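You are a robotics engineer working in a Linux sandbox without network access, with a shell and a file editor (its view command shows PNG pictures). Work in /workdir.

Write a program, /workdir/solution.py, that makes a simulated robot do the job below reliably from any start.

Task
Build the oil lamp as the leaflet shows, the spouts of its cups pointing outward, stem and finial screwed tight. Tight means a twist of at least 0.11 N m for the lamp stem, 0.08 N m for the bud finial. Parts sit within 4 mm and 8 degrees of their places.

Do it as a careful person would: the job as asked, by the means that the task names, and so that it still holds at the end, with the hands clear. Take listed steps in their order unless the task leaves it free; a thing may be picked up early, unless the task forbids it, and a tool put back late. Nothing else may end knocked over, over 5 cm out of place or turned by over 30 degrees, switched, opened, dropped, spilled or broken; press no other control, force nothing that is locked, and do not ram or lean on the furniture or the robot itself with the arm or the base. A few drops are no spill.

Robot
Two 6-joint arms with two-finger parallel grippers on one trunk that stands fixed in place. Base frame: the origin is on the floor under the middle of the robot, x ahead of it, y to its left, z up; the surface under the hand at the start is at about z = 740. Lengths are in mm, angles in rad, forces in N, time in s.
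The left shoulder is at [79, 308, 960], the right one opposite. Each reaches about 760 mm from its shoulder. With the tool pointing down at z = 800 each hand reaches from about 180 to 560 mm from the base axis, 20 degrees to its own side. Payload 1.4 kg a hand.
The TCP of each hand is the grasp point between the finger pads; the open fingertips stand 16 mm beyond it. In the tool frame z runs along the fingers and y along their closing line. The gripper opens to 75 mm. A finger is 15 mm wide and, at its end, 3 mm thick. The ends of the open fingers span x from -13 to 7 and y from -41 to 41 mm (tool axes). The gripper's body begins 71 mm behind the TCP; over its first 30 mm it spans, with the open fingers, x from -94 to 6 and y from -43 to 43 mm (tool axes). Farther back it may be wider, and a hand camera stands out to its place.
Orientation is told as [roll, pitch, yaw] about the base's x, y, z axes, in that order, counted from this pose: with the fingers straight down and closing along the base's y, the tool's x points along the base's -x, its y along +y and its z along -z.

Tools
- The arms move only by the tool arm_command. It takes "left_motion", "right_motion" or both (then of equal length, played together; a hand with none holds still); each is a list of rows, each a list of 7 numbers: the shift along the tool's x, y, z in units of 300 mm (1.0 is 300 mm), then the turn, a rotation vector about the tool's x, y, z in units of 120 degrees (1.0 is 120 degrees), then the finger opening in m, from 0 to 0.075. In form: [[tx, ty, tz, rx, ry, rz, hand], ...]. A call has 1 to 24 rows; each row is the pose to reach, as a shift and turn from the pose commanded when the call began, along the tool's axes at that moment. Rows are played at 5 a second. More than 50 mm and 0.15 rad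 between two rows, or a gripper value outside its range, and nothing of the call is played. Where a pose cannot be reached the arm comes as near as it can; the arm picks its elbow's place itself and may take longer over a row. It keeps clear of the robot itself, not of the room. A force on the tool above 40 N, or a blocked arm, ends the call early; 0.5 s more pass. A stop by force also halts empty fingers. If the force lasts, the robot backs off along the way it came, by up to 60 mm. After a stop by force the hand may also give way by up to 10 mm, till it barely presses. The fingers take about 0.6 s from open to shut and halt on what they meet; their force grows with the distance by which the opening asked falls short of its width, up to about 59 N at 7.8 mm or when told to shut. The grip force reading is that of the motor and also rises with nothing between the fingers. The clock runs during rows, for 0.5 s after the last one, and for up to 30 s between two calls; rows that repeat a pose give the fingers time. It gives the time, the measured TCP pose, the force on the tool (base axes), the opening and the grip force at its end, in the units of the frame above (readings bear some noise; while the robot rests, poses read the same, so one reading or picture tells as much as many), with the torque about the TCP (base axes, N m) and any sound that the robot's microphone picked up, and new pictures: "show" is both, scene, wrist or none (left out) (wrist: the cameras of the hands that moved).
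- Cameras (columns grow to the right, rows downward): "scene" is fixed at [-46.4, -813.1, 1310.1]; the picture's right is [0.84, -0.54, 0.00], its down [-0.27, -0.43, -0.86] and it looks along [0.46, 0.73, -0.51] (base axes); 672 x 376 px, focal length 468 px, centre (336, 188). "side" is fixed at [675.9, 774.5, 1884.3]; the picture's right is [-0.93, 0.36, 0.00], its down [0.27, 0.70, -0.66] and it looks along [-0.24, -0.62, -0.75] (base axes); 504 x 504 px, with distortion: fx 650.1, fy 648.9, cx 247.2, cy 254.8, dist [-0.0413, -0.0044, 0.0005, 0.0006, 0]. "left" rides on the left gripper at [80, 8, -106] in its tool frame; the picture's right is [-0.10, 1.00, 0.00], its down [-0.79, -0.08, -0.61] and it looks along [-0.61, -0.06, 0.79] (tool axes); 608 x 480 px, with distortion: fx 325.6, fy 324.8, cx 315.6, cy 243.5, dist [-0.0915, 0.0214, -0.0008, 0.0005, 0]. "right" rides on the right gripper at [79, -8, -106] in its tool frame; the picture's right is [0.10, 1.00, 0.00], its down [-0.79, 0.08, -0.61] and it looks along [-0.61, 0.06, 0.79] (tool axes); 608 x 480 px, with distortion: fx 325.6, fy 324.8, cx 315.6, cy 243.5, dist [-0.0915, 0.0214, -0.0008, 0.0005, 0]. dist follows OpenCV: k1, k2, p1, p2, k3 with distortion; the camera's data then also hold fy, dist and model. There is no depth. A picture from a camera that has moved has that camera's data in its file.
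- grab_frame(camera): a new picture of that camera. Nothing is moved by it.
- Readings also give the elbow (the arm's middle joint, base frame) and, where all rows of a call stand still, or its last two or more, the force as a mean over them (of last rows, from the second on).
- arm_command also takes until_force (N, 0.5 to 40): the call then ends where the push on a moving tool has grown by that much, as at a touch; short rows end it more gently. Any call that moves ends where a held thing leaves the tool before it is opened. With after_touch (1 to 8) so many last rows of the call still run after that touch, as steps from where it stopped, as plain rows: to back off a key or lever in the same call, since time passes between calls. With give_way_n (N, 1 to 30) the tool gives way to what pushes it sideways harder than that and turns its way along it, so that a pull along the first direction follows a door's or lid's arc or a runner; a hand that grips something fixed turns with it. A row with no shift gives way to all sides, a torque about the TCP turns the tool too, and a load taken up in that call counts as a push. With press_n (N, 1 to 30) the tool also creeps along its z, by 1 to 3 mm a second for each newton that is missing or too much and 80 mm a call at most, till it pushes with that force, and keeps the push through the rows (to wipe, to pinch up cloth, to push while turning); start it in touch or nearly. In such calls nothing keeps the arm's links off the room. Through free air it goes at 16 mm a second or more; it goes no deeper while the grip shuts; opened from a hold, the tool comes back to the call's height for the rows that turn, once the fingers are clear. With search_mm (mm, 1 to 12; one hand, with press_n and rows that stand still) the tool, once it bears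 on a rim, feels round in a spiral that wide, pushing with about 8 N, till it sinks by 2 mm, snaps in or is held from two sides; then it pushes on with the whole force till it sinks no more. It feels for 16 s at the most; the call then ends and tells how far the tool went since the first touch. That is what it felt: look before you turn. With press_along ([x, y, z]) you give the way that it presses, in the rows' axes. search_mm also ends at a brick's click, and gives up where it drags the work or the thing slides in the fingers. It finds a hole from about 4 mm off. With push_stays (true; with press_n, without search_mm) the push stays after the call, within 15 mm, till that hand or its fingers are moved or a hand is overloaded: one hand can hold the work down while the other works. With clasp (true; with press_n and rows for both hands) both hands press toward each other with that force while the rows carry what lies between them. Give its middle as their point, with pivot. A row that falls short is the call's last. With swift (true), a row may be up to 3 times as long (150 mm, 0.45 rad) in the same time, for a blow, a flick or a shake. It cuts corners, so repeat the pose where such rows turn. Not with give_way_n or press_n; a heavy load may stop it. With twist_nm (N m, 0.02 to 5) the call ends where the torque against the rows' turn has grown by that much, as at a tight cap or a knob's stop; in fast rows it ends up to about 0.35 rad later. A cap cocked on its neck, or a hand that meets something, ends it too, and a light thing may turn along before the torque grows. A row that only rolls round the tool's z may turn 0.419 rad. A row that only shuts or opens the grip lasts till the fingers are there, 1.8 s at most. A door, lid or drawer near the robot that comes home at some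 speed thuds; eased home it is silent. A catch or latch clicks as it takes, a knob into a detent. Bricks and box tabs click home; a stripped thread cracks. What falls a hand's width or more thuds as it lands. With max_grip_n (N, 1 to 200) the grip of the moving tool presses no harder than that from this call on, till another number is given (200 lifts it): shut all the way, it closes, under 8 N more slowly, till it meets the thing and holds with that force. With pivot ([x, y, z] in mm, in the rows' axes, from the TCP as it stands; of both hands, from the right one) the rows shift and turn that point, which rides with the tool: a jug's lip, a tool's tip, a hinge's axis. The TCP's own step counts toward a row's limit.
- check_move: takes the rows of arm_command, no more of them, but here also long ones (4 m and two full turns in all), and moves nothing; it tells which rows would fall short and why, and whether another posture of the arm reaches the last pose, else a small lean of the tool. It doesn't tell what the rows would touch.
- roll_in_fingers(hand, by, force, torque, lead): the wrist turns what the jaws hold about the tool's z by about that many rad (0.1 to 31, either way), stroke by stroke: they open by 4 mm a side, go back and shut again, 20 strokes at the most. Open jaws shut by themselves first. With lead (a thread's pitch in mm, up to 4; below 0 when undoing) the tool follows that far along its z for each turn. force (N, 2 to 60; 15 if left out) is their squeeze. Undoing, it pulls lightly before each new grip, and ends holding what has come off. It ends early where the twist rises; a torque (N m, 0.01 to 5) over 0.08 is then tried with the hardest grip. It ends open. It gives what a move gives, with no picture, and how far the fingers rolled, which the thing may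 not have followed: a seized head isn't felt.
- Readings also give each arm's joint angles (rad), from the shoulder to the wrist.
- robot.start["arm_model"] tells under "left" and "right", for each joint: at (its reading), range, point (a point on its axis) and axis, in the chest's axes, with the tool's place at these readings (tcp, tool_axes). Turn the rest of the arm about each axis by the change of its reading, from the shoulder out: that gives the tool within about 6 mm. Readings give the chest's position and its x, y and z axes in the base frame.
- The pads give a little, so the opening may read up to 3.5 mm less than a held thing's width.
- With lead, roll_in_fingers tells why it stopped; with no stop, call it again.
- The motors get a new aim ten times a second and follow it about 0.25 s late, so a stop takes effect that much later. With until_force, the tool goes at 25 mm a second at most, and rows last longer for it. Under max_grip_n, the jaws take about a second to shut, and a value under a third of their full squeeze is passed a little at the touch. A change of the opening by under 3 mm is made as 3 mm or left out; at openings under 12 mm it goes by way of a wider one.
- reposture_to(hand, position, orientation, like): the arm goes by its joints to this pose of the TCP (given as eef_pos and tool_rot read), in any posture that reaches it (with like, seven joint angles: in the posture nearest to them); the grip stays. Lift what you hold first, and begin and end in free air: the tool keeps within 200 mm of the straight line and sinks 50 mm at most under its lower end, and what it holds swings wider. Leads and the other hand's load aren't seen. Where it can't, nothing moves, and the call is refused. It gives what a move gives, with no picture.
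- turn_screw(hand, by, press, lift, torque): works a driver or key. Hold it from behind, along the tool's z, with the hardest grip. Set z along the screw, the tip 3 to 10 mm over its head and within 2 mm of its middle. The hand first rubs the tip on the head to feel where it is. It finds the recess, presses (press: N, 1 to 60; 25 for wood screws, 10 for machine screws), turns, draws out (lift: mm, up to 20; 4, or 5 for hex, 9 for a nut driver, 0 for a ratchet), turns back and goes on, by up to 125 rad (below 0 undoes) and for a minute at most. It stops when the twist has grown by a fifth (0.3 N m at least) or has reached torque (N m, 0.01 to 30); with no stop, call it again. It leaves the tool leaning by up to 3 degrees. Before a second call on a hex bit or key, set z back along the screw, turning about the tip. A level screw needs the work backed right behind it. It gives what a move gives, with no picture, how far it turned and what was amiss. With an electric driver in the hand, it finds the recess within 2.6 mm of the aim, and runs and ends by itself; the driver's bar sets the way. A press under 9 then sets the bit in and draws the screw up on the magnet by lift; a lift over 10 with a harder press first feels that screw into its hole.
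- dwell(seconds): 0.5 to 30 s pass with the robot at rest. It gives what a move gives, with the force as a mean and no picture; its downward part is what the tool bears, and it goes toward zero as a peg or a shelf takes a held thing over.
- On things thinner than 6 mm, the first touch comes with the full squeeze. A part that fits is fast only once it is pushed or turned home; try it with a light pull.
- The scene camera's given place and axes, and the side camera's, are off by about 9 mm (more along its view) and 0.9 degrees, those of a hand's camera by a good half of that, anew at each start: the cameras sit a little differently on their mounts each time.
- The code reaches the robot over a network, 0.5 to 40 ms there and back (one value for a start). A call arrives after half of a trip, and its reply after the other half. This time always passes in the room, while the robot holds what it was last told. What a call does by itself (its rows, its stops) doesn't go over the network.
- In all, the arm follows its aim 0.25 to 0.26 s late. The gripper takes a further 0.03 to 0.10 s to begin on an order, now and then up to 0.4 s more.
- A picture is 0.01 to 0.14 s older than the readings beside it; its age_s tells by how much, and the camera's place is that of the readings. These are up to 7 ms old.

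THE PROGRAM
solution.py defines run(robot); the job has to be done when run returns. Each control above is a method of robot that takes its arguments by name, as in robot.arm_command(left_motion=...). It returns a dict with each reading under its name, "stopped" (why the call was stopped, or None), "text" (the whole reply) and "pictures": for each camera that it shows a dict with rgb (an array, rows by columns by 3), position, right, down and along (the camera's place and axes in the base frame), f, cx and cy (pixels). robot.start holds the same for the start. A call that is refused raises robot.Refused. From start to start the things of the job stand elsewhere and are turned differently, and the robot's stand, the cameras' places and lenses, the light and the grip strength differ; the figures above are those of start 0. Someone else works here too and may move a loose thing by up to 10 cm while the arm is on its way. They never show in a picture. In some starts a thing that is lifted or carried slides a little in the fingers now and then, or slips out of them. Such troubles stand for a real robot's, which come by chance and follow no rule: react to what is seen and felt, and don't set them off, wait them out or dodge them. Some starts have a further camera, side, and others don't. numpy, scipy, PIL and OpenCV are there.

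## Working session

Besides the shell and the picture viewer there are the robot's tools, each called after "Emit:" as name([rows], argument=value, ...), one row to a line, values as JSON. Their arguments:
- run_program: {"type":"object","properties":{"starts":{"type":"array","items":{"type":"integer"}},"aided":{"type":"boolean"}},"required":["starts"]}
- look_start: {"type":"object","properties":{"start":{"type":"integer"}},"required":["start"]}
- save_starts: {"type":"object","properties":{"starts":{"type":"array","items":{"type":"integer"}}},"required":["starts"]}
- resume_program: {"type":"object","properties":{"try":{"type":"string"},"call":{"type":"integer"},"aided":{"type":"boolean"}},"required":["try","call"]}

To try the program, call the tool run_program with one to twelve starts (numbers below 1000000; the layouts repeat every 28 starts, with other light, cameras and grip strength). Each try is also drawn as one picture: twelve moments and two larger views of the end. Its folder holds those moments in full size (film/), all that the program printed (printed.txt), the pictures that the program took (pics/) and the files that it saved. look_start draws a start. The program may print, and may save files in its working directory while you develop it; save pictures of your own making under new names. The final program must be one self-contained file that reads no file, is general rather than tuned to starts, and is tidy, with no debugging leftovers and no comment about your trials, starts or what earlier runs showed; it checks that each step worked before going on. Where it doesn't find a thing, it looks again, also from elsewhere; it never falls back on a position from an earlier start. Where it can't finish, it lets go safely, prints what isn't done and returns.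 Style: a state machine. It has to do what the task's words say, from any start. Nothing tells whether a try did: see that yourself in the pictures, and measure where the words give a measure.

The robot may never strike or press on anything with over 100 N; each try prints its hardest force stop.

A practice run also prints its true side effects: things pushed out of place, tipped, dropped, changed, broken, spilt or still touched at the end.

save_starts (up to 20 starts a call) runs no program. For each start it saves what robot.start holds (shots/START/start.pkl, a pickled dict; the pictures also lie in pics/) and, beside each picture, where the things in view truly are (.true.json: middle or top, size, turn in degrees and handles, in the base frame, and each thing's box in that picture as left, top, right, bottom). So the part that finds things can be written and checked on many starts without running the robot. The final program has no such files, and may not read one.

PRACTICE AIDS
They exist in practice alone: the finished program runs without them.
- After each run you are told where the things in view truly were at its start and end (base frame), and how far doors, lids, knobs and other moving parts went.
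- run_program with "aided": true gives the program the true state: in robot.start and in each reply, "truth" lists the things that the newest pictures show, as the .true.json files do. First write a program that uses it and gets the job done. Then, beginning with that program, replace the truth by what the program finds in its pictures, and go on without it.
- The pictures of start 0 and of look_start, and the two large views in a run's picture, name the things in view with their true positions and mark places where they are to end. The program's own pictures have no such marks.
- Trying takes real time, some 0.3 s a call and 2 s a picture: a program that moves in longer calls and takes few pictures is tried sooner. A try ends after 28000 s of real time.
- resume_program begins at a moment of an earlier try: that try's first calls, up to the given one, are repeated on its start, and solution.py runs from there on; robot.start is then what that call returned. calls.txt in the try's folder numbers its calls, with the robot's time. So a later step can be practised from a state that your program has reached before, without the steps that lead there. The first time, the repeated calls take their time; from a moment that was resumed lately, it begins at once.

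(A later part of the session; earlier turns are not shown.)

```bash
cd /workdir; cat src/55_looking.py
```

```text
# ---------------------------------------------------------------------------------------------
# Finding things
# ---------------------------------------------------------------------------------------------

SEEN = 0.4
CLOSE = 310.0
DIRECTIONS = spin(ROLLS[::2])


def upright_freedom(pose, middle, shifts, turns):
    """Likely small steps of a body along and round the base's axes."""
    return freedom(shifts, turns, shift(middle) @ frame(pose[:3, :3].T))


def turned_best(view, shape, pose, others):
    """The turn of a nearly round shape about its own axis that agrees best with the picture."""
    poses = pose @ spin(ROLLS)
    contours = [Contour(view, shape, each, others) for each in poses]
    return poses[np.argmax([(agreement(*c.edges(4), 0, 1.3) - 0.3).sum() if len(c) else -np.inf for c in contours])]


def find_board(views, lamp):
    """Pose of the board, from the felt that the views show round the lamp."""
    felt = np.concatenate([view.ground_of(blob, BOARD) for view in views for blob in blobs(view.materials.felt, 3000)])
    felt = thinned(felt[norm(felt - lamp) < 520], 4)
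    turns = spin(heading(lamp) + np.arange(-45, 45, 0.25) * DEG)
    widths = np.diff(np.percentile(turns[:, :3, 0] @ felt[::5].T, [0.5, 99.5], axis=1), axis=0)[0]
    axes = turns[widths.argmin()]
    low, high = np.percentile(apply(inv(axes), felt)[:, :2], [0.3, 99.7], axis=0)
    free = np.maximum(BOARD_HALF - (high - low) / 2 - 8, 0)
    middle = np.clip(apply(inv(axes), lamp)[:2], (low + high) / 2 - free, (low + high) / 2 + free)
    return axes @ shift(*middle, BOARD)


def find_leaflet(views, board):
    """The leaflet as (shape, pose): a sheet that leans back from the line where its paper meets the table."""
    paper = []
    for view in views:
        for blob in blobs(view.materials.white, 500):
            points = apply(inv(board), view.ground_of(blob, TABLE))
            points = thinned(points[(abs(points[:, :2] - [290, 0]) < [170, 450]).all(1)], 8)
            paper += [points] * (len(points) > 60)
    if not paper:
        return None
    paper = thinned(np.concatenate(paper), 4)
    turns = spin(np.arange(-40, 41) * DEG)
    depths = turns[:, :3, 0] @ paper.T
    fronts = np.percentile(depths, 0.4, axis=1)
    best = (depths < fronts[:, None] + 20).sum(1).argmax()
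    along = (paper @ turns[best, :3, 1])[depths[best] < fronts[best] + 20]
    low, high = np.percentile(along, [1, 99])
    half = max(high - low, 2 * LEAFLET_WIDTH - (high - low) - 30) / 2 + 8
    edge = np.linspace([0, -half, 0], [0, half, 0], 12)
    sheet = loft([np.r_[edge[::-1], edge + 2 * X] + z * Z for z in np.linspace(0, 360, 10)])
    return (Shape([sheet], brass=False),
            board @ turns[best] @ shift(fronts[best] - 2, (low + high) / 2, TABLE - BOARD) @ turn(LEAFLET_LEAN * Y))


class Looking:
    """Both hands at the bench. One works at a time, while the other waits at its side."""

    def __init__(self, robot):
        self.hands = [Hand(robot, "left"), Hand(robot, "right")]
        self.bench = Bench()
        self.away = set()
        self.views, self.sightings, self.fingers, self.places = [], [], [], []

    def travel(self, hand, tool, hold=1):
        for other in self.hands:
            if other is not hand:
                self.park(other)
        self.away.discard(hand)
        hand.sync()
        hand.follow(route(hand, tool, self.bench.obstacles()), hold=hold)
        self.check_grip(hand)

    def park(self, hand):
        if hand not in self.away:
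            side = np.sign(hand.shoulder[1])
            hand.sync()
            pose = shift(hand.shoulder + [130, 215 * side, 1000]) @ spin(side * 55 * DEG) @ DOWN
            hand.follow(route(hand, pose, self.bench.obstacles()), hold=0)
            self.away.add(hand)

    def check_grip(self, hand):
        if hand.part and hand.reading("opening") < 0.5 * hand.width:
            raise Interrupted(f"the {hand.part.kind.name} has slipped out of the fingers")

    def look_from(self, hand, tool):
        hand.asked = 0 if hand.part else OPEN
        self.travel(hand, tool)
        view = hand.look()
        view.blockers += [(hand.part.kind.shape, view.tool @ hand.held)] if hand.part else []
        return view

    def outlooks(self, hand, targets, ranges, yaws, pitches, lowest=875):
        """Tool poses in free air from which the camera sees one of the targets."""
        targets = np.reshape(targets, (-1, 1, 1, 1, 3))
        azimuth = heading(targets - hand.shoulder)
        turns = turn(-toward(azimuth + np.pi / 2) * np.reshape(pitches, (-1, 1)) * DEG) @ spin(
            azimuth + np.reshape(yaws, (-1, 1)) * DEG) @ DOWN
        camera = turns @ hand.mount()
        ray = unit(camera[..., :3, 2] - 0.3 * camera[..., :3, 1])
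        tools = (shift(targets - camera[..., :3, 3] - ray * np.reshape(ranges, (-1, 1, 1, 1))) @ turns).reshape(-1, 4, 4)
        tools = tools[(tools[:, 2, 3] > lowest) & (hand.strain(tools) < 1.5)]
        return tools[self.bench.obstacles().clearance(tools, (hand_balls(hand) if hand.part else gripper_balls(OPEN))[::2], 40) > 35]

    # The lamp, which also serves to calibrate the arms

    def spot_lamp(self, view):
        """Best match of the lamp anywhere in a view."""
        body, materials = self.bench.lamp_body(), view.materials
        points = np.concatenate([apply(pose, shape.skin) for shape, pose in body])
        uneven = any(len(self.bench.fitted_of(kind)) % 5 for kind in (ARMS, CUPS))
        turns = np.arange(0, 360 if uneven else 72, 9 if self.bench.fitted else 24) * DEG
        best = Fit(None, 0, None, 0)
        for blob in blobs(materials.metal, 1500)[:3]:
            if materials.felt[grown(blob, 6) & ~grown(blob, 3)].mean() > 0.35:
                middle = view.ground_of(blob, BOARD + 30).mean(0)
                poses = standing(np.c_[np.tile(middle[:2], (len(turns), 1)), turns])
                evidence = np.where(blob, 1, -0.7 * ~(materials.metal | materials.hidden)).astype(np.float32)
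                for _ in range(2):
                    poses, merits = overlay(view, points, 4, poses, evidence, blob)
                for pose in poses[np.argsort(-merits)[:3]]:
                    found = fit(view, body, pose, freedom([5, 5, 7], [0.035, 0.035, 0.12], shift(0, 0, 40)), searches=3)
                    if found.count > 120 and found.score > best.score:
                        best = found
        return best

    def see_lamp(self, view, doubt=2.0, turns=(0,)):
        """Corrects the lamp's pose, where it is about doubt mm off and has turned by about one of these degrees."""
        lamp, hand = self.bench.lamp, view.hand
        others = [(hand.part.kind.shape, view.tool @ hand.held)] if hand.part else []
        modes = freedom([doubt, doubt, 1], [0.004, 0.004, 0.012 * doubt], shift(0, 0, 70))
        found = max((fit(view, self.bench.lamp_body(), standing(place_of(lamp.pose) + angle * DEG * Z), modes, others,
                         1 + (doubt > 2)) for angle in turns), key=lambda each: each.score)
        self.lamp_score = found.score  #DEV
        if doubt > 3 or found.score < SEEN: note("lamp", view, [(shape, found.pose @ M) for shape, M in self.bench.lamp_body()], found.score, found.count, step_of(inv(lamp.pose) @ found.pose))  #DEV
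        if found.score < SEEN:
            raise Interrupted("the lamp is not where it was")
        lamp.pose = found.pose

    def see_fingers(self, view):
        """Measures the camera's seat by the fingers, which stand still in its pictures."""
        hand = view.hand
        if not hand.part and sum(who is hand for who, _, _ in self.fingers) < 3:
            (shape, tool), view.blockers = view.blockers[0], []
            found = fit(view, shape, tool, freedom([4, 4, 6], 0.6 * DEG, hand.mount()), searches=2)
            note("fingers", None, [], hand.name, found.score, step_of(inv(hand.given_mount) @ inv(found.pose) @ view.pose))  #DEV
            if found.score > 0.55:
                self.fingers.append((hand, inv(view.pose) @ found.pose, whitening(found.information, freedom(0.3, 0.2 * DEG))))
                self.places = calibrate(self.hands, self.sightings, self.fingers, self.places)
            hand.locate(view)

    def overlook(self, hand, target, ranges=(330, 380, 430)):
        """A view of a place from well above it."""
        tools = self.outlooks(hand, target, ranges, (-60, -30, 0, 30, 60), (0, 12, 24, 36), 930)
        if not len(tools):
            raise Interrupted("no place to look from")
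        return self.look_from(hand, tools[np.argmin(hand.strain(tools) + lean_of(tools @ DOWN))])

    def find_lamp(self, hand=None):
        """Looks from ever wider round the front of the robot till the lamp shows; gives the hand that saw it."""
        spots = [(450, -60), (450, 60), (400, -330), (400, 330), (600, -200), (600, 200), (250, -560), (250, 560)]
        for x, y in ([self.bench.lamp.pose[:2, 3]] if self.bench.lamp else []) + spots:
            view = self.overlook(hand or self.hands[int(y < 0)], (x, y, BOARD))
            self.see_fingers(view)
            self.views.append(view)
            found = self.spot_lamp(view)
            note("lamp?", view, [(shape, found.pose @ M) for shape, M in self.bench.lamp_body() if found.pose is not None], found.score, found.count)  #DEV
            if found.score > 0.45:
                self.bench.lamp = Part(BASES, standing(place_of(found.pose)))
                return view.hand
        raise Interrupted("the lamp's base is nowhere to be seen")

    def sight_base(self, hand, view, sure):
        """Adds a view of the base to the calibration."""
        lamp = self.bench.lamp
        found = fit(view, BASE, lamp.pose, freedom(3.5, 0.015, shift(0, 0, 50)), searches=2)
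        if not sure or found.score < 0.45:
            found = max(found, self.spot_lamp(view), key=lambda each: each.score)
        note("base", view, [(BASE, found.pose)], hand.name, found.score, found.count, step_of(inv(lamp.pose) @ found.pose))  #DEV
        if found.score > 0.45 and found.count > 120:
            twist = heading((inv(lamp.pose) @ found.pose)[:3, 0])
            unturn = spin(wrap(twist, SLOTS[1]) - twist)
            pose, axes = found.pose @ unturn, np.kron(np.eye(2), unturn[:3, :3])
            if norm(pose[:2, 3] - lamp.pose[:2, 3]) > (15 if sure else 50):
                self.places.append(place_of(pose))
            white = whitening(axes.T @ found.information @ axes, freedom(0.5, 0.15 * DEG, inv(pose) @ view.tool))
            self.sightings.append((hand, len(self.places) - 1, view.joints, inv(view.pose) @ pose, white))
            self.places = calibrate(self.hands, self.sightings, self.fingers, self.places)
            lamp.pose = standing(self.places[-1])

    def calibrate_hand(self, hand, count):
        """Looks at the base in postures that differ as much as they can."""
        tried = [sighting[2] for sighting in self.sightings if sighting[0] is hand]
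        known = len(tried)
        for _ in range(count + 4):
            seen = sum(sighting[0] is hand for sighting in self.sightings)
            if seen >= known + count:
                break
            tools = self.outlooks(hand, apply(self.bench.lamp.pose, 45 * Z), (200, 240, 290, 350, 430, 520),
                                  np.arange(-100, 101, 20), (-12, 0, 12, 24, 36), 905)
            if not len(tools):
                break
            joints = hand.joints_for(tools)[0]
            novelty = norm((joints[:, None] - (tried or [hand.joints + 9])) * [1.5, 1, 1, 1, 1, 0.5]).min(1)
            distance = norm((tools @ hand.mount())[:, :3, 3] - self.bench.lamp.middle)
            merit = np.minimum(novelty, 1.2) - distance / 330 - 0.1 * norm(joints - hand.joints) - 0.2 * hand.strain(tools)
            view = self.look_from(hand, tools[merit.argmax()])
            tried.append(view.joints)
            self.see_fingers(view)
            self.sight_base(hand, view, seen >= 3)
            self.views.append(view)
        note("errors", None, [], hand.name, hand.errors[:6].tolist() and (hand.errors[:6] / DEG).round(2).tolist(), hand.errors[6:12], (hand.errors[12:] / DEG), self.places[-1] / [1, 1, DEG])  #DEV

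    # The board and the loose parts

    def map_furniture(self):
        for view in self.views:
            view.hand.locate(view)
        self.bench.board = find_board(self.views, standing(self.places[0])[:3, 3])
        self.bench.leaflet = find_leaflet(self.views, self.bench.board)

    def missing(self, kind):
        known = self.bench.fitted + self.bench.loose + [hand.part for hand in self.hands if hand.part]
        return kind.count - sum(part.kind is kind for part in known)

    def judge(self, view, kind, guess, others, doubt=3.0, tilt=0.03):
        """Fits a part; its merit tells how well its edges and its metal show."""
        modes = upright_freedom(guess, kind.shape.centre, [doubt, doubt, 3], [tilt, tilt, max(tilt, 0.12)])
        found = fit(view, kind.shape, guess, modes, others, 2)
        if kind is CUPS and found.score > SEEN - 0.1:
            found = fit(view, CUP, turned_best(view, CUP, found.pose, others), modes / 3, others, 0)
        points = apply(found.pose, kind.shape.skin)
        shown = view.sample(~view.materials.hidden, points).mean()
        metal = view.sample(view.materials.metal, points).mean() / max(shown, 0.7)
        return Part(kind, found.pose, found.score * min(metal / 0.7, 1) * (found.count > 25))

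    def recognise(self, view, blob, unknown, others, any_way):
        """The part that explains a blob best; any_way also tries turns in which it could not rest on its own."""
        materials, guesses = view.materials, []
        evidence = np.where(blob, 1, np.where(materials.felt, -1, -0.5) * ~unknown).astype(np.float32)
        spot = view.ground_of(blob, BOARD + 12, 1).mean(0)
        spot[2] = self.bench.floor(spot)
        for kind in LEAFLET_ORDER:
            if self.bench.free_seats(kind):
                turns = (spin(ROLLS[::1 + (kind is CUPS)])[:, None] @ np.r_[kind.rests, kind.falls]).reshape(-1, 4, 4)
                if any_way and self.missing(kind) > 0:
                    turns = np.r_[turns, frame(Rotation.random(1200 if kind is ARMS else 250, 1).as_matrix())]
                elif not any_way:
                    turns = turns[lean_of(turns) < 130 * DEG]
                if kind.round:
                    turns = turns[np.unique(np.round(8 * turns[:, :3, 2]), axis=0, return_index=True)[1]]
                poses, merits = overlay(view, kind.shape.fine_skin, 2, kind.resting(turns, spot), evidence, blob)
                merits *= np.where(lean_of(poses) > 130 * DEG, 0.9, 1)
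                guesses += [(merits[k], kind, poses[k]) for k in np.argsort(-merits)[:12 if any_way else 3]]
        guesses.sort(key=lambda guess: -guess[0])
        best, most = None, -np.inf
        for cover, kind, pose in guesses[:20 if any_way else 7]:
            if cover > 0.6 * guesses[0][0]:
                level = (self.bench.floor(apply(pose, kind.shape.skin)) == spot[2]).all()
                for tilt in (0.03,) if level and not any_way else (0.03, 0.2):
                    part = self.judge(view, kind, pose, others, tilt=tilt)
                    mask = view.silhouette([(kind.shape, part.pose)])
                    merit = part.merit + 0.5 * (evidence * mask).sum() / blob.sum() - 0.1 * tilt
                    points = apply(part.pose, kind.shape.skin)
                    afloat = abs((points[:, 2] - self.bench.floor(points)).min())
                    merit -= 0.12 * (lean_of(part.pose) > 130 * DEG) + 0.012 * max(afloat - 3, 0)
                    if merit > most:
                        best, most = part, merit
        return best

    def enlist(self, part):
        """Adds a loose part to the known ones; of too many of a kind the least sure is dropped."""
        loose = self.bench.loose
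        loose.append(part)
        if self.missing(part.kind) < 0:
            loose.remove(min((other for other in loose if other.kind is part.kind), key=lambda other: other.merit))

    def scan(self, view, any_way=False):
        """Brings the loose parts up to date with a view; gives the masks of what it hides and of unexplained metal."""
        bench, materials, eye = self.bench, view.materials, view.pose[:3, 3]
        hidden = materials.hidden | grown(view.silhouette(bench.lamp_shapes() + bench.furniture()), 4)
        for part in list(bench.loose):
            points = apply(part.pose, part.kind.shape.skin)
            shown = view.sample(~hidden, points).mean()
            if shown > 0.5 and view.sample(grown(materials.metal, 3) & ~hidden, points).mean() < 0.35 * shown:
                note("gone", view, [(part.kind.shape, part.pose)], part.kind.name, part.middle)  #DEV
                bench.loose.remove(part)
        for seat in bench.board @ RACK_SEATS if self.missing(ARMS) > 0 else []:
            middle = apply(seat, ARM.centre)
            if norm(middle - eye) < CLOSE + 40 and all(norm(part.middle - middle) > 18 for part in bench.loose):
                part = self.judge(view, ARMS, seat, bench.shapes(), 4)
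                note("rack", view, [(ARM, part.pose)], part.merit, step_of(inv(seat) @ part.pose))  #DEV
                if part.merit > SEEN:
                    self.enlist(part)
        rest = grown(grown(materials.metal & ~hidden, -1), 1)
        for blob in blobs(rest, 60):
            for _ in range(3):
                known = grown(view.silhouette([(part.kind.shape, part.pose) for part in bench.loose]), 4)
                rest &= ~known
                piece = (blobs(blob & rest, 60) or [None])[0]
                if piece is None:
                    break
                spot = view.ground_of(piece, BOARD + 12, 1).mean(0)
                area = piece.sum() * (apply(inv(view.pose), spot)[2] / view.focal[0]) ** 2
                beside = any(norm(part.middle - spot) < part.kind.shape.radius + 4 for part in bench.loose)
                if area < (260 if beside else 110) or not self.in_region(spot):
                    rest &= ~piece
                    continue
                cut = np.pad(materials.hidden[2:-2, 2:-2], 2, constant_values=True)[grown(piece, 3) & ~piece].mean()
                if norm(spot - eye) > CLOSE or cut > 0.15:
                    break
                part = self.recognise(view, piece, hidden | known, bench.shapes(), any_way)
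                if part: note("part", view, [(part.kind.shape, part.pose)], part.kind.name, part.merit, part.middle, lean_of(part.pose) / DEG, heading(part.pose[:3, 0]) / DEG, area)  #DEV
                if not part or part.merit < SEEN:
                    break
                self.enlist(part)
        return hidden, rest

    def in_region(self, points):
        local = apply(inv(self.bench.board), points)
        return (abs(local[..., :2] - [50, 0]) < [240, 480]).all(-1)

    def explore(self, near=None, looks=24):
        """Looks over the bench, first round a given place, till all parts are known."""
        cells = apply(self.bench.board, np.mgrid[-175:286:15, -470:471:15, 12:13].reshape(3, -1).T)
        doubts = np.ones(len(cells)) if near is None else 0.05 + 20 * np.exp(-(norm((cells - near)[:, :2]) / 90) ** 2)
        tries, metal = np.zeros(len(cells)), np.zeros(len(cells), bool)
        targets = apply(self.bench.board, np.mgrid[-130:231:90, -420:421:105, 12:13].reshape(3, -1).T)
        choices = [(hand, tool) for hand in self.hands
                   for tool in self.outlooks(hand, targets, (215, 260, 330), (-70, -25, 25, 70), (-8, 8, 24))]
        sides = np.array([self.hands.index(hand) for hand, _ in choices])
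        seen = apply(inv(np.array([tool @ hand.mount() for hand, tool in choices])), cells).astype(np.float32)
        across, down, distances = abs(seen[..., 0] / seen[..., 2]), seen[..., 1] / seen[..., 2], norm(seen)
        shows = (seen[..., 2] > 0) & (down > -0.66) & (across < 0.8) & ((down < -0.25) | (down < 0.2) & (across < 0.2))
        lamp = cKDTree(np.concatenate([apply(pose, shape.skin) for shape, pose in self.bench.lamp_shapes()])[::3])
        behind = np.flatnonzero(norm((cells - self.bench.lamp.middle)[:, :2]) < 190)
        eyes = np.array([(tool @ hand.mount())[:3, 3] for hand, tool in choices])[:, None]
        for part in (0.15, 0.25, 0.35):
            shows[:, behind] &= lamp.query(cells[behind] + part * (eyes - cells[behind]), distance_upper_bound=16)[0] > 16
        for _ in range(looks):
            if not any(self.missing(kind) > 0 for kind in LEAFLET_ORDER):
                break
            sharp = np.clip((CLOSE - 15 - distances) / 50, 0, 1.5)
            gains = (shows * np.where(metal, sharp, 0.4 * (distances < 450) + 0.4 * sharp)) @ doubts
            gains *= np.where([hand in self.away for hand in self.hands], 0.4, 1)[sides]
            best = gains.argmax()
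            if gains[best] < 0.3:
                break
            view = self.look_from(*choices[best])
            if near is None:
                self.views.append(view)
                self.map_furniture()
            hidden, rest = self.scan(view, (tries[shows[best] & metal] >= 2).any())
            shown = view.sample(~hidden, cells) & (distances[best] < 450)
            found = view.sample(grown(rest, 5), cells)
            tries += shows[best]
            metal = found | metal & ~shown
            doubts = np.where(found, 40 * 0.4 ** tries, np.where(shown, 0, np.where(shows[best], 0.3, 1) * doubts))
            shows[best] = False
            note("explored", view, self.bench.shapes(), choices[best][0].name, gains[best], doubts.sum(), metal.sum(), [self.missing(kind) for kind in LEAFLET_ORDER])  #DEV
```

```bash
cd /workdir; cat src/60_handling.py src/70_fitting.py
```

```text
# ---------------------------------------------------------------------------------------------
# Picking up and setting down
# ---------------------------------------------------------------------------------------------

PLAY = 14.0
DETOUR = 2.0
PLAIN = 0.55
HEADROOM = 65.0

Grasp = namedtuple("Grasp", "cost hand part pose width")


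class Handling(Looking):
    """Takes parts up, and lays them elsewhere till a hand can hold them as their fitting needs."""

    def neighbours(self, part):
        """Shapes that may hide some of a loose or held part."""
        return self.bench.lamp_shapes() + [(other.kind.shape, other.pose) for other in self.bench.loose
                                           if other is not part and norm(other.middle - part.middle) < 110]

    def examine(self, view, part):
        """Looks closely at a loose part, which may have been mistaken or moved; gives what lies there."""
        others = self.bench.shapes(part)
        found = self.judge(view, part.kind, part.pose, others, 6)
        note("examine", view, [(part.kind.shape, found.pose)], part.kind.name, found.merit, step_of(inv(part.pose) @ found.pose))  #DEV
        self.bench.loose.remove(part)
        if found.merit < (SEEN if part.kind is ARMS else PLAIN):
            unknown = view.materials.hidden | grown(view.silhouette(others), 3)
            expected = view.silhouette([(part.kind.shape, part.pose)])
            metal = grown(grown(view.materials.metal & ~unknown, -1), 1)
            pieces = [blob for blob in blobs(metal, 60) if (blob & expected).any()]
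            other = pieces and self.recognise(view, np.any(pieces, 0), unknown, others, True)
            if other: note("anew", view, [(other.kind.shape, other.pose)], other.kind.name, other.merit, other.middle, lean_of(other.pose) / DEG)  #DEV
            if other and other.merit > found.merit + 0.04:
                found = other
        if found.merit < SEEN:
            raise Interrupted(f"the {part.kind.name} is not where it was")
        self.enlist(found)
        return found

    def refind(self, view, part):
        """Corrects the pose of a part that is about to be gripped."""
        if part not in self.bench.loose:
            return self.see_lamp(view, 3)
        modes = upright_freedom(part.pose, part.kind.shape.centre, 1.5, [0.015, 0.015, 0.03])
        found = fit(view, part.kind.shape, part.pose, modes, self.neighbours(part), 2)
        note("refind", view, [(part.kind.shape, found.pose)], part.kind.name, found.score, found.count, step_of(inv(part.pose) @ found.pose))  #DEV
        if found.score < SEEN - 0.05:
            raise Interrupted(f"the {part.kind.name} is not where it was")
        part.pose = found.pose

    def tool_for(self, grasp, back=0):
        return self.bench.pose_of(grasp.part) @ grasp.pose @ shift(0, 0, -back)

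    def approach(self, grasp):
        """Brings the open fingers to just before a part, and gives the view from there."""
        grasp.hand.asked = min(grasp.width + PLAY + 12, OPEN)
        self.travel(grasp.hand, self.tool_for(grasp, 42), hold=2)
        return grasp.hand.look()

    def close_on(self, grasp):
        hand = grasp.hand
        hand.asked = min(grasp.width + PLAY, OPEN)
        hand.line(self.tool_for(grasp, 18), 12, hold=2)
        self.refind(hand.look(), grasp.part)
        hand.line(self.tool_for(grasp, 8), 5)
        hand.line(self.tool_for(grasp), 4, touching=True)
        note("at grasp", None, [], step_of(inv(self.tool_for(grasp)) @ hand.tool), hand.reading("contact_force"))  #DEV
        self.shut(grasp)

    def shut(self, grasp):
        opening = grasp.hand.grip(0)
        note("grip", None, [], opening)  #DEV
        if not grasp.width - 5 < opening < grasp.width + 9:
            raise Interrupted(f"the fingers missed the {grasp.part.kind.name}")

    def lift(self, grasp):
        """Takes up what the fingers have closed on, and looks how it sits in them."""
        hand, part = grasp.hand, grasp.part
        held = inv(hand.tool) @ part.pose
        hand.part, hand.width, hand.held = part, grasp.width, shift(0, -apply(held, grasp.pose[:3, 3])[1], 0) @ held
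        self.bench.loose.remove(part)
        hand.line(shift(0, 0, max(32, part.kind.depth + 8)) @ hand.tool, 8, hold=2)
        self.check_grip(hand)
        self.see_held(hand.look())

    def see_held(self, view):
        """Finds how the part sits in the fingers, even if it has slid."""
        hand = view.hand
        part, shape = hand.part, hand.part.kind.shape
        part.pose, pad = view.tool @ hand.held, inv(hand.held) @ shift(0, 0, 8)
        others = self.neighbours(part)
        found = fit(view, shape, part.pose, freedom([1.5, 0.7, 1.5], [0.02, 0.04, 0.03], pad), others, 2)
        wide = fit(view, shape, part.pose, freedom([4, 1, 4], [0.04, 0.2, 0.06], pad), others, 3)
        found = wide if wide.score > found.score + 0.04 else found
        note("held", view, [(shape, found.pose)], found.score, wide.score, found.count, step_of(inv(part.pose @ pad) @ found.pose @ pad))  #DEV
        hand.held = inv(view.tool) @ found.pose

    def let_go(self, hand):
        """Opens the fingers and draws them back."""
        hand.part = None
        hand.grip(max(hand.asked, hand.reading("opening") + PLAY + 2))
        hand.sync()
        hand.line(hand.tool @ shift(0, 0, -42), 10, hold=2)

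    def pick_efforts(self, part, obstacles):
        """Cost of each hand, hold and roll for taking up a part."""
        kind = part.kind
        tools, openings = part.pose @ kind.grasps, kind.widths[:, None] + PLAY
        return np.array([effort(hand, tools, openings, obstacles) for hand in self.hands]) + kind.roll_costs

    def fitting_efforts(self, kind, bench):
        """Cost of each hand, hold and roll for bringing a part to the best of the free seats."""
        seats = np.array([bench.seat_pose(kind, seat) for seat in bench.free_seats(kind)])
        tools, obstacles = seats[:, None, None] @ kind.grasps, bench.obstacles()
        costs = np.array([effort(hand, tools, kind.widths[:, None] + PLAY, obstacles, HEADROOM).min(0)
                          for hand in self.hands])
        return (costs.min(-1, keepdims=True) if kind.round else costs) + kind.hold_costs[:, None]

    def best_grasp(self, parts, costs):
        """The cheapest of the grasps whose costs are given for each part, hand, hold and roll."""
        which, side, hold, roll = np.unravel_index(costs.argmin(), costs.shape)
        kind = parts[which].kind
        return Grasp(costs.min(), self.hands[side], parts[which], kind.grasps[hold, roll], kind.widths[hold])

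    def free_spots(self, kind, obstacles):
        """Places on the board with room for a part."""
        size = norm(kind.shape.points[:, :2] - kind.shape.centre[:2]).max()
        spots = apply(self.bench.board, np.mgrid[-150:151:10, -360:361:10, :1].reshape(3, -1).T)
        spots = spots[self.bench.on_board(spots, size + 8) & (norm(spots - self.bench.site) > 125 + size)]
        room = obstacles.tree.query(spots + 12 * Z)[0] - size
        return thinned(spots[np.argsort(-room)[:(room > 16).sum()]], 50)

    def crowding(self, kind, poses, obstacles):
        """Cost of resting poses that leave little room round the part."""
        points = apply(poses, kind.balls[::2, :3])
        room = obstacles.tree.query(points, distance_upper_bound=40)[0].min(-1)
        fits = (room > 14) & self.bench.on_board(points, 6).all(-1)
        return np.where(fits, 0.3 * (1 - np.minimum(room, 40) / 40), np.inf)

    def roadmap(self, part, fitting):
        """Values of resting poses and of holds, given what each hand and hold costs in fitting the part.

        Gives the poses (spot, rest, direction), the cost that is left from each, and the cost that is
        left for each hand and hold where the part is set down at least once more.
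        """
        kind, obstacles = part.kind, self.bench.obstacles(part, later=True)
        rests = kind.rests[:1] if kind is CUPS else kind.rests
        poses = kind.resting(DIRECTIONS[None] @ rests[:, None], self.free_spots(kind, obstacles)[:, None, None])
        costs = np.stack([effort(hand, poses[..., None, :, :] @ kind.holds, kind.widths + PLAY, obstacles)
                          for hand in self.hands], -2)
        if kind is not ARMS:
            costs[:, 0] = costs[:, 0].min(1, keepdims=True)
        crowding = self.crowding(kind, poses, obstacles)
        onward = np.full(fitting.shape, np.inf)
        for _ in range(4):
            left = crowding + (costs + np.minimum(fitting, onward)).min((-1, -2))
            onward = DETOUR + (costs + left[..., None, None]).min((0, 1, 2), initial=np.inf)
        return poses, left, onward

    def set_down(self, hand, fitting):
        """Puts the held part where it serves best for what is still to be done with it."""
        part, kind, obstacles = hand.part, hand.part.kind, self.bench.obstacles(later=True)
        poses, left, _ = self.roadmap(part, fitting)
        spots = apply(poses, kind.shape.centre)[..., None, :] * [1, 1, 0] + BOARD * Z
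        rolls = np.zeros(1) if kind is ARMS else np.array([0.5, -0.5]) * np.pi - heading(inv(hand.held)[:3, 1])
        as_held = DIRECTIONS[:, None] @ frame((hand.tool @ hand.held)[:3, :3])
        for turns in (frame(poses[..., None, :3, :3]) @ spin(rolls), as_held):
            poses = kind.resting(turns, spots)
            tools = poses @ inv(hand.held)
            costs = effort(hand, tools, hand.width + PLAY, obstacles) + np.minimum(left, 20)[..., None]
            costs += self.crowding(kind, poses, obstacles) + norm(tools[..., :3, 3] - hand.tool[:3, 3]) / 2000
            if np.isfinite(costs).any():
                break
        else:
            raise Interrupted(f"no room to set the {kind.name} down")
        best = np.unravel_index(costs.argmin(), costs.shape)
        pose = poses[best]
        note("set down", None, [], kind.name, hand.name, pose[:3, 3], lean_of(pose) / DEG, costs[best], left[best[:-1]], len(poses))  #DEV
        self.travel(hand, shift(0, 0, 28) @ tools[best])
        self.see_held(hand.look())
        hand.line(shift(0, 0, -5) @ pose @ inv(hand.held), 5, hold=2, touching=True)
        self.check_grip(hand)
        part.pose = hand.tool @ hand.held
        note("down", None, [], step_of(inv(pose) @ part.pose), hand.reading("contact_force"))  #DEV
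        self.bench.loose.append(part)
        self.let_go(hand)
        self.examine(hand.look(), part)


# ---------------------------------------------------------------------------------------------
# Fitting a held part to the lamp
# ---------------------------------------------------------------------------------------------

STICK = np.array([0.007, 0.026, 0.016, 0.0125, 0.011, 0.0125])
FAINT = 0.27
STROKE = 170 * DEG


class Fitting(Handling):
    """Lines a held part up with its seat by sight and lowers it; turns the lamp and its screws."""

    def see_fitted(self, view, part, others=()):
        """Measures a part on the lamp; gives the fit, and its pose in the frame of its seat."""
        kind, bench = part.kind, self.bench
        seat = bench.seat_pose(kind, part.seat)
        modes = freedom([0.6, 0.6, 1 + kind.thread / 2], [0.015, 0.025, 0.03])
        found = fit(view, kind.shape, seat @ shift(0, 0, kind.thread / 2), modes, [*bench.lamp_shapes(part), *others], 2)
        note("fitted", view, [(kind.shape, found.pose)], kind.name, part.seat, found.score, found.count, step_of(inv(seat) @ found.pose))  #DEV
        if found.score > FAINT:
            part.pose = inv(bench.lamp.pose) @ found.pose
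        return found, inv(seat) @ found.pose

    def see_seat(self, view, seat, doubt=2.0):
        hand = view.hand
        self.see_lamp(view, doubt)
        arm = self.bench.bearer(hand.part.kind, seat)
        if arm:
            self.see_fitted(view, arm, [(CUP, view.tool @ hand.held)])

    def sight(self, hand, seat, grip):
        """Looks at lamp and held part, and gives the part's pose in the seat's frame."""
        view, kind = hand.look(), hand.part.kind
        self.see_seat(view, seat)
        modes = freedom([0.6, 0.3, 0.6], [0.01, 0.02, 0.015], inv(grip) @ shift(0, 0, 8))
        found = fit(view, kind.shape, view.tool @ grip, modes, self.bench.lamp_shapes())
        hand.held = inv(view.tool) @ found.pose
        if found.score < SEEN:
            self.see_held(view)
        local = inv(self.bench.seat_pose(kind, seat)) @ view.tool @ hand.held
        note("sight", view, [(kind.shape, view.tool @ hand.held)] + self.bench.lamp_shapes(), self.lamp_score, found.score, step_of(local), hand.reading("contact_force"))  #DEV
        return local

    def over(self, hand, seat, height, roll=0.0):
        """Tool pose that has the held part so high over its seat."""
        return self.bench.seat_pose(hand.part.kind, seat) @ shift(0, 0, height) @ spin(roll) @ inv(hand.held)

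    def best_seat(self, hand):
        """The free seat to which the held part is brought most easily: (cost, seat, roll)."""
        kind, obstacles = hand.part.kind, self.bench.obstacles()
        rolls, choices = ROLLS if kind.round else np.zeros(1), []
        for seat in self.bench.free_seats(kind):
            tools = self.over(hand, seat, 0, rolls)
            costs = effort(hand, tools, hand.width + PLAY, obstacles, HEADROOM - 8)
            costs += 0.2 * hand.joints_for(tools)[0][:, 5] ** 2
            choices.append((costs.min(), seat, rolls[costs.argmin()]))
        return min(choices)

    def line_up(self, hand, seat, grip):
        """Nudges the wrist joints till a turn of the shoulder alone would lead the tip into its seat.

        Gives the shoulder's turn that brings the tip to the mouth, and the turn for each further mm.
        """
        kind, rest, extra, last = hand.part.kind, hand.joints, np.zeros(6), np.zeros(6)
        hand.play(rest[None], 0)
        for _ in range(10):
            local = self.sight(hand, seat, grip)
            tool, joints = hand.tool, hand.joints
            tip = apply(tool @ hand.held, kind.tip)
            mouth = apply(self.bench.seat_pose(kind, seat), kind.tip + kind.depth * Z)
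            slides, turns = np.split(hand.kinematics.jacobian(joints + hand.deviation(joints)), 2)
            turns = tool[:3, :3] @ turns
            slides = tool[:3, :3] @ slides + np.cross(turns.T, tip - tool[:3, 3]).T
            twist = 0 if kind.round else -heading(local[:3, 0])
            drop, *wrist = np.linalg.solve(np.r_[slides, turns[2:]][:, [1, 3, 4, 5]], np.r_[mouth - tip, twist])
            miss = norm((slides[:, 3:5] @ wrist[:2])[:2])
            note("  miss", None, [], (slides[:, 3:5] @ wrist[:2])[:2], twist / DEG, tip[2] - mouth[2])  #DEV
            if miss < 0.45 and abs(twist) < 1 * DEG:
                break
            step = np.r_[0, 0, 0, wrist] * (abs(np.r_[0, 0, 0, wrist]) > [1, 1, 1, 0.0013, 0.0013, 0.008])
            extra += 0.002 * ((last * step > 0) & (abs(step) > 0.6 * abs(last))) - 0.001 * (last * step < 0)
            last, goal = step, np.r_[rest[:3], joints[3:]] + step.clip(-0.08, 0.08)
            hand.play(np.array([goal + np.sign(step) * (STICK + extra)] * 2 + [goal]), 0)
        return drop, -1 / slides[2, 1]

    def lower(self, hand, seat, roll):
        """Brings the held part from above onto its seat's mouth, and presses lightly."""
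        depth = hand.part.kind.depth
        self.travel(hand, self.over(hand, seat, depth + 24, roll), hold=2)
        view = hand.look()
        self.see_held(view)
        self.see_seat(view, seat, 5)
        grip = hand.held
        hand.line(self.over(hand, seat, depth + 8, roll), 5)
        drop, rate = self.line_up(hand, seat, grip)
        aims = np.tile(hand.aim, (4, 1))
        aims[:, 1] = hand.joints[1] + np.sign(rate) * np.linspace(0.015, 0.02 + abs(drop + 3 * rate), 4)
        hand.play(aims)
        return grip

    def insert(self, hand, seat, roll):
        """Slides the held part home, trying anew where it comes to rest on the rim."""
        kind = hand.part.kind
        for _ in range(4):
            grip = self.lower(hand, seat, roll)
            hand.line(self.over(hand, seat, kind.thread - 6, roll), 3, touching=True)
            self.check_grip(hand)
            local = self.sight(hand, seat, grip)
            if (apply(local, kind.tip) - kind.tip)[2] < kind.thread + 2.5:
                hand.line(self.over(hand, seat, kind.thread, roll), 3, touching=True)
                return
            hand.line(shift(0, 0, kind.depth + 22 - local[2, 3]) @ hand.tool, 4)
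        raise Interrupted(f"the {kind.name} does not go into its seat")

    def leave(self, hand, part):
        """Lets go of a seated part and looks that it has stayed."""
        self.let_go(hand)
        view = hand.look()
        self.see_lamp(view, 4)
        found, local = self.see_fitted(view, part)
        if found.score < FAINT or norm(local[:3, 3]) > 2.5 + part.kind.thread or lean_of(local) > 6 * DEG:
            self.unseat(view, part)

    def unseat(self, view, part):
        """Takes a part that is off its seat for a loose one again."""
        pose = self.bench.pose_of(part)
        self.bench.fitted.remove(part)
        found = self.judge(view, part.kind, pose @ shift(0, 0, 4), self.bench.lamp_shapes(), 4, 0.15)
        note("unseated", view, [(part.kind.shape, found.pose)], found.merit, step_of(inv(pose) @ found.pose))  #DEV
        if found.merit > SEEN:
            self.enlist(found)
        raise Interrupted(f"the {part.kind.name} does not sit in its place")

    # Moving the lamp, and screwing

    def lamp_moves(self, angle, offset=np.zeros(3)):
        """Small displacements that add up to a turn about the lamp's axis and a shift."""
        parts = np.linspace(0, 1, int(max(abs(angle) / 0.1, norm(offset) / 12)) + 2)[:, None]
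        return shift(parts * offset) @ turn(parts * angle * Z, self.bench.lamp.pose[:3, 3])

    def best_stroke(self, handles, moves):
        """The grasp on one of these parts that follows the moves best, and which part of them it can follow."""
        bench, choices = self.bench, []
        for part in handles:
            tools = moves[:, None, None] @ bench.pose_of(part) @ part.kind.grasps
            obstacles, openings = bench.obstacles(part), part.kind.widths[:, None] + PLAY
            for hand in self.hands:
                reach = np.cumprod(hand.strain(tools) < 0.4, 0)[1:].mean(0)
                costs = effort(hand, tools[0], openings, obstacles) + (lean_of(tools[0] @ DOWN) / (25 * DEG)) ** 2
                costs += np.where(reach > 0, 3 / np.maximum(reach, 0.01), np.inf) + 0.3 * (hand in self.away)
                best = np.unravel_index(costs.argmin(), costs.shape)
                choices.append((Grasp(costs[best], hand, part, part.kind.grasps[best], part.kind.widths[best[0]]), reach[best]))
        grasp, reach = min(choices, key=lambda choice: choice[0].cost)
        note("stroke", None, [], grasp.part.kind.name, grasp.hand.name, grasp.cost, lean_of(self.tool_for(grasp) @ DOWN) / DEG, reach)  #DEV
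        if not np.isfinite(grasp.cost):
            raise Interrupted(f"no hand can turn the {grasp.part.kind.name}")
        self.see_lamp(self.approach(grasp), 5)
        self.close_on(grasp)
        return grasp, reach

    def sweep(self, hand, tools):
        joints, room = hand.joints_for(tools[1:])
        if room.min() < -0.005:
            raise Interrupted("out of reach")
        hand.follow(joints)

    def move_lamp(self, angle):
        """Turns the lamp on its foot and draws it toward its site. By the stem it turns clockwise only."""
        bench = self.bench
        handles = (bench.fitted_of(STEMS) or bench.fitted_of(ARMS)).values()
        offset = (bench.site - bench.lamp.pose[:3, 3]) * [1, 1, 0]
        offset = unit(offset) * (min(norm(offset), 15) if handles else norm(offset) + 10)
        angle += np.sign(angle) * 6 * DEG
        grasp, reach = self.best_stroke(handles or [bench.lamp], self.lamp_moves(angle, offset))
        hand, before, tool = grasp.hand, bench.lamp.pose, grasp.hand.tool
        try:
            self.sweep(hand, self.lamp_moves(reach * angle, reach * offset) @ self.tool_for(grasp))
            note("swept", None, [], hand.reading("moment"), hand.reading("contact_force"))  #DEV
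            hand.relax()
        finally:
            bench.lamp.pose = standing(place_of(hand.tool @ inv(tool) @ before))
        self.let_go(hand)
        self.see_lamp(hand.look(), 5, (0, -12, 12))
        note("turned", None, [], reach * angle / DEG, reach * offset, heading((inv(before) @ bench.lamp.pose)[:3, 0]) / DEG, bench.lamp.pose[:3, 3] - before[:3, 3])  #DEV

    def screw(self, part):
        """Turns a seated part clockwise, stroke by stroke, till the whole lamp turns along on the felt."""
        grasp, reach = self.best_stroke([part], self.lamp_moves(-STROKE))
        hand, bench = grasp.hand, self.bench
        start = shift(-bench.pose_of(part)[:3, 3]) @ self.tool_for(grasp)

        def stroke(height):
            return self.lamp_moves(-reach * STROKE) @ shift(bench.pose_of(part)[:3, 3] + height * Z) @ start

        for _ in range(int((part.kind.thread + 4) * 2 * np.pi / (reach * STROKE))):
            before = bench.lamp.pose
            self.sweep(hand, stroke(-2))
            moment, force = hand.reading("moment"), hand.reading("contact_force")  #DEV
            extra = {k: v for k, v in hand.reply.items() if not k.startswith(("left", "right", "chest")) and k not in ("text", "pictures", "truth", "stopped", "time")}  #DEV
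            hand.relax()
            hand.grip(grasp.width + 2 * PLAY)
            view = hand.look()
            self.see_lamp(view, 5, range(-36, 36, 12))
            height = self.see_fitted(view, part)[1][2, 3]
            note("screwed", None, [], height, step_of(inv(before) @ bench.lamp.pose), moment, force, extra)  #DEV
            if abs(wrap(heading((inv(before) @ bench.lamp.pose)[:3, 0]), SLOTS[1])) > 10 * DEG:
                return self.let_go(hand)
            self.sweep(hand, stroke(1)[::-1])
            self.shut(grasp)
        raise Interrupted(f"the {part.kind.name} does not get tight")
```

```bash
cd /workdir; cat src/80_states.py; cat tools/brief.py tools/nv.py
```

```text
# ---------------------------------------------------------------------------------------------
# The job
# ---------------------------------------------------------------------------------------------

EASY = 3.0
PATIENCE = 24


class Builder(Fitting):
    """The state machine. Each state is a method that does its step, checks it, and gives the next state."""

    def __init__(self, robot):
        super().__init__(robot)
        self.troubles = (Interrupted, robot.Refused)
        self.grasp = self.fitting = self.angle = self.lost_at = None
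        self.direct = self.cleared = False
        self.best_progress = self.attempts = self.refits = 0

    def run(self):
        state = self.survey
        while state:
            note("STATE", None, [], state.__name__)  #DEV
            try:
                state = state()
            except self.troubles as trouble:
                print(f"{state.__name__}: {trouble}")
                self.attempts += 2
                state = self.recover
            if state and self.attempts > PATIENCE:
                state = self.give_up

    @property
    def holder(self):
        return next((hand for hand in self.hands if hand.part), None)

    def slack_screw(self):
        return next((part for part in self.bench.fitted if part.kind.thread and not part.tight), None)

    def next_kind(self):
        return next((kind for kind in LEAFLET_ORDER if self.bench.free_seats(kind)), None)

    def loose_of(self, kind):
        return [part for part in self.bench.loose if part.kind is kind]

    def all_picks(self, parts, bench):
        return np.array([self.pick_efforts(part, bench.obstacles(part)) for part in parts])

    def choose_site(self):
        """Chooses where to build: where the lamp stands, unless a place nearby is much easier to reach."""
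        bench = self.bench
        here = standing(place_of(bench.lamp.pose))[:3, 3]
        spots = apply(bench.board, np.mgrid[-90:91:10, -300:61:10, :1].reshape(3, -1).T)
        spots = np.r_[[here], spots[norm(spots - (bench.board @ RACK_SEATS[0])[:3, 3]) > 150]]
        near, far = np.sort([norm((spots - hand.shoulder)[:, :2]) for hand in self.hands], 0)
        racker = min(self.hands, key=lambda hand: norm((bench.board @ RACK[1])[:3, 3] - hand.shoulder))
        costs = (np.maximum(norm((spots - racker.shoulder)[:, :2]) - 390, 0) / 100) ** 2 + (np.maximum(near - 400, 0) / 100) ** 2
        costs += (np.clip(far - 430, 0, 150) / 150) ** 2 + (np.maximum(330 - spots[:, 0], 0) / 30) ** 2
        costs += norm(spots - here) / 200 + 0.6 * (norm(spots - here) > 0)
        costs += sum(0.4 * (norm((spots - part.middle)[:, :2]) < 135) for part in bench.loose if part.kind is not ARMS)
        bench.site = spots[costs.argmin() if not bench.fitted else 0]
        note("site", None, [], here, bench.site, costs[0], costs.min())  #DEV

    # States

    def survey(self):
        """Finds the base, calibrates both arms on it, and maps the bench."""
        first = self.find_lamp()
        self.places.append(place_of(self.bench.lamp.pose))
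        for hand in sorted(self.hands, key=lambda hand: hand is not first):
            self.calibrate_hand(hand, 7)
        self.map_furniture()
        self.explore()
        self.choose_site()
        return self.choose

    def search(self):
        """Looks for the parts whose places are not known."""
        self.explore(self.lost_at)
        self.lost_at = None
        lacking = [kind.name for kind in LEAFLET_ORDER if self.missing(kind) > 0]
        if lacking:
            print("not found:", ", ".join(lacking))
            self.attempts += 6
        return self.choose

    def choose(self):
        """Decides what the leaflet asks for next, and how to go about it."""
        progress = len(self.bench.fitted) + sum(part.tight for part in self.bench.fitted)
        self.attempts = 0 if progress > self.best_progress else self.attempts + 1
        self.best_progress = max(progress, self.best_progress)
        kind = self.next_kind()
        if self.slack_screw():
            return self.tighten
        if not kind:
            return self.inspect
        if not self.loose_of(kind) or self.lost_at is not None:
            return self.search
        return self.plan if self.cleared else self.clear

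    def clear(self):
        """Picks out a part that could hardly be taken from under the lamp's arms later."""
        bench = self.bench
        for part in sorted(bench.loose, key=lambda part: norm(part.middle - bench.site)):
            if part.kind is not ARMS and norm(part.middle - bench.site) < 240:
                now, later = (self.pick_efforts(part, bench.obstacles(part, later=later)) for later in (False, True))
                if later.min() > now.min() + 1:
                    self.fitting = self.fitting_efforts(part.kind, bench).min(-1).clip(max=20)
                    onward = self.roadmap(part, self.fitting)[2].clip(max=40)
                    self.grasp, self.direct = self.best_grasp([part], (now + onward[..., None])[None]), False
                    note("clear", None, [], part.kind.name, part.middle, now.min(), later.min(), self.grasp.cost)  #DEV
                    self.attempts -= 1
                    return self.pick
        self.cleared, self.angle = True, 0
        return self.turn if norm(bench.site - bench.lamp.pose[:3, 3]) > 30 else self.choose

    def plan(self):
        """Picks a part and a grasp, and weighs turning the lamp or laying the part elsewhere first."""
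        kind, bench = self.next_kind(), self.bench
        parts = self.loose_of(kind)
        picks, fitting = self.all_picks(parts, bench), self.fitting_efforts(kind, bench)
        self.grasp, self.direct, self.angle = self.best_grasp(parts, picks + fitting), True, 0
        cost, best_fitting = self.grasp.cost, fitting
        blocked = not np.isfinite(picks.min())
        if kind.count > 1 or blocked:
            for angle in sorted(np.arange(-18, 0 if bench.fitted_of(STEMS) else 19) * 18 * DEG, key=abs):
                bother = 0.8 + 0.3 * abs(angle)
                if angle and cost > bother + kind.hold_costs.min() + 0.3 and (abs(angle) <= np.pi or bench.fitted_of(STEMS)):
                    turned = bench.turned(angle)
                    fitted = self.fitting_efforts(kind, turned)
                    best_fitting = np.minimum(best_fitting, fitted + bother)
                    then = ((self.all_picks(parts, turned) if blocked else picks) + fitted).min() + bother
                    if then < cost:
                        cost, self.angle = then, angle
        self.fitting = best_fitting.min(-1)
        if cost > DETOUR + self.fitting.min() + 0.5:
            onward = self.roadmap(parts[picks.min((1, 2, 3)).argmin()], self.fitting)[2]
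            detour = self.best_grasp(parts, picks + onward[..., None])
            if detour.cost < cost:
                cost, self.grasp, self.direct, self.angle = detour.cost, detour, False, 0
        note("plan", None, [], kind.name, self.grasp.part.middle, self.grasp.hand.name, self.direct, self.angle / DEG, cost, picks.min(), fitting.min())  #DEV
        if not np.isfinite(cost):
            self.lost_at = parts[0].middle
            bench.loose.remove(parts[0])
            raise Interrupted(f"no hand can take the {kind.name} as it lies")
        return self.turn if self.angle else self.pick

    def turn(self):
        self.move_lamp(self.angle)
        return self.choose

    def pick(self):
        """Looks at the part from close by, and takes it if it lies as planned."""
        grasp = self.grasp
        self.lost_at, planned = grasp.part.middle, self.tool_for(grasp)
        part = self.examine(self.approach(grasp), grasp.part)
        self.lost_at, change = None, step_of(inv(planned) @ part.pose @ grasp.pose)
        if part.kind is not grasp.part.kind or norm(change[:3]) > 16 or norm(change[3:]) > 12 * DEG:
            return self.choose
        grasp = grasp._replace(part=part)
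        self.close_on(grasp)
        self.lift(grasp)
        self.refits = 0
        return self.mount if self.direct else self.lay_down

    def lay_down(self):
        self.direct = False
        self.set_down(self.holder, self.fitting)
        return self.choose

    def mount(self):
        """Puts the held part in its seat."""
        hand = self.holder
        part = hand.part
        cost, seat, roll = self.best_seat(hand)
        note("seat", None, [], part.kind.name, hand.name, seat, cost, roll / DEG, lean_of(self.over(hand, seat, 0, roll) @ DOWN) / DEG)  #DEV
        self.refits += 1
        if not np.isfinite(cost) or self.refits > 2:
            return self.lay_down
        self.insert(hand, seat, roll)
        part.seat, part.pose = seat, inv(self.bench.lamp.pose) @ self.bench.seat_pose(part.kind, seat)
        self.bench.fitted.append(part)
        self.leave(hand, part)
        return self.choose

    def tighten(self):
        part = self.slack_screw()
        self.screw(part)
        part.tight = True
        return self.choose

    def inspect(self):
        """Looks the finished lamp over, and takes the hands away."""
        self.check_lamp(min(self.hands, key=lambda hand: hand in self.away))
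        for hand in self.hands:
            self.park(hand)
        print("The lamp is built.")

    def recover(self):
        """Gets the working hand clear, and looks again at the lamp."""
        hand = self.holder or min(self.hands, key=lambda hand: hand in self.away)
        self.withdraw(hand)
        if self.bench.site is None:
            return self.survey
        self.check_lamp(hand)
        if hand.part:
            return self.mount if self.direct else self.lay_down
        return self.choose

    def give_up(self):
        """Puts down what is held, takes the hands away and tells what is not done."""
        for hand in sorted(self.hands, key=lambda hand: not hand.part):
            with contextlib.suppress(*self.troubles):
                self.withdraw(hand)
                if hand.part:
                    self.set_down(hand, self.fitting)
            with contextlib.suppress(*self.troubles):
                self.park(hand)
        undone = [f"{len(self.bench.free_seats(kind))} x {kind.name} not fitted"
                  for kind in LEAFLET_ORDER if self.bench.free_seats(kind)]
        undone += [f"{part.kind.name} not tight" for part in [self.slack_screw()] if part]
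        print("Not done:", "; ".join(undone) or "the last look at the lamp")
        self.attempts = 0

    # Recovery

    def withdraw(self, hand):
        """Backs a hand off from whatever it was doing, and notices if it has lost its part."""
        if hand.part and hand.grip(0) < 0.5 * hand.width:
            print(f"the {hand.part.kind.name} has fallen")
            self.lost_at, hand.part = hand.tool[:3, 3], None
        with contextlib.suppress(Interrupted):
            if hand.part:
                hand.sync()
                hand.line(shift(0, 0, hand.part.kind.depth + 10) @ hand.tool, 6, touching=True)
            elif self.bench.obstacles().clearance(hand.tool, hand_balls(hand)) < 15:
                self.let_go(hand)

    def check_lamp(self, hand):
        """Finds the lamp anew, and makes sure from two sides that the parts on it are in their seats."""
        bench, views = self.bench, []
        for yaws in ((-45, -25, 0), (45, 25)):
            tools = self.outlooks(hand, apply(bench.lamp.pose, 90 * Z), (220, 260, 300, 350), yaws, (0, 12, 24, 36), 930)
            if len(tools):
                distance = norm((tools @ hand.mount())[:, :3, 3] - bench.lamp.middle)
                views.append(self.look_from(hand, tools[np.argmin(hand.strain(tools) + distance / 200)]))
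                try:
                    self.see_lamp(views[-1], 6, (0, -12, 12))
                except Interrupted:
                    self.find_lamp(hand)
                    self.choose_site()
                    self.cleared, views = False, []
        last = bench.fitted[-1].kind if bench.fitted else None
        for part in [part for part in bench.fitted if part.kind in (last, CUPS) and not part.tight]:
            fits = [self.see_fitted(view, part)[0] for view in views]
            if max((found.score for found in fits if found.count > 40), default=1) < FAINT:
                self.lost_at = bench.pose_of(part)[:3, 3]
                self.unseat(views[-1], part)


def run(robot):
    Builder(robot).run()
"brief.py run [regex to drop] : condensed log"
import sys,glob,re
f=(glob.glob(f'/workdir/runs/{sys.argv[1]}*')+glob.glob(f'/workdir/mock/{sys.argv[1]}'))[0]+'/out.txt'
keep=sys.argv[2] if len(sys.argv)>2 else r'^(?!\d+s )|s plan|s clear |seat |set down|stroke|unseat|anew|turned|STATE (recover|search|give)'
for l in open(f):
    if re.search(keep,l): print(re.sub(r'\s+',' ',l.strip()).replace('[ ','[')[:170])
"nv.py run cols scale crop|auto|all idx... : draw noted views"
import sys,glob; sys.path.insert(0,'/workdir/dev')
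from ex import *
import lamp
V=notes(sys.argv[1]); cols=int(sys.argv[2]); sc=float(sys.argv[3]); crop=sys.argv[4] if sys.argv[4] in('auto','all') else list(map(int,sys.argv[4].split(',')))
idx=[k for a in sys.argv[5:] for k in (range(*map(int,a.split(':'))) if ':' in a else [int(a)])] or range(len(V))
ims=[]
for i in idx:
    if i>=len(V): continue
    v=V[i](); ims.append(label(draw(v,[(getattr(lamp,n),M) for n,M in v.d['items'] if n],sc,crop,3),f"{i} {v.d['tag']}"))
tile(ims,cols)
```

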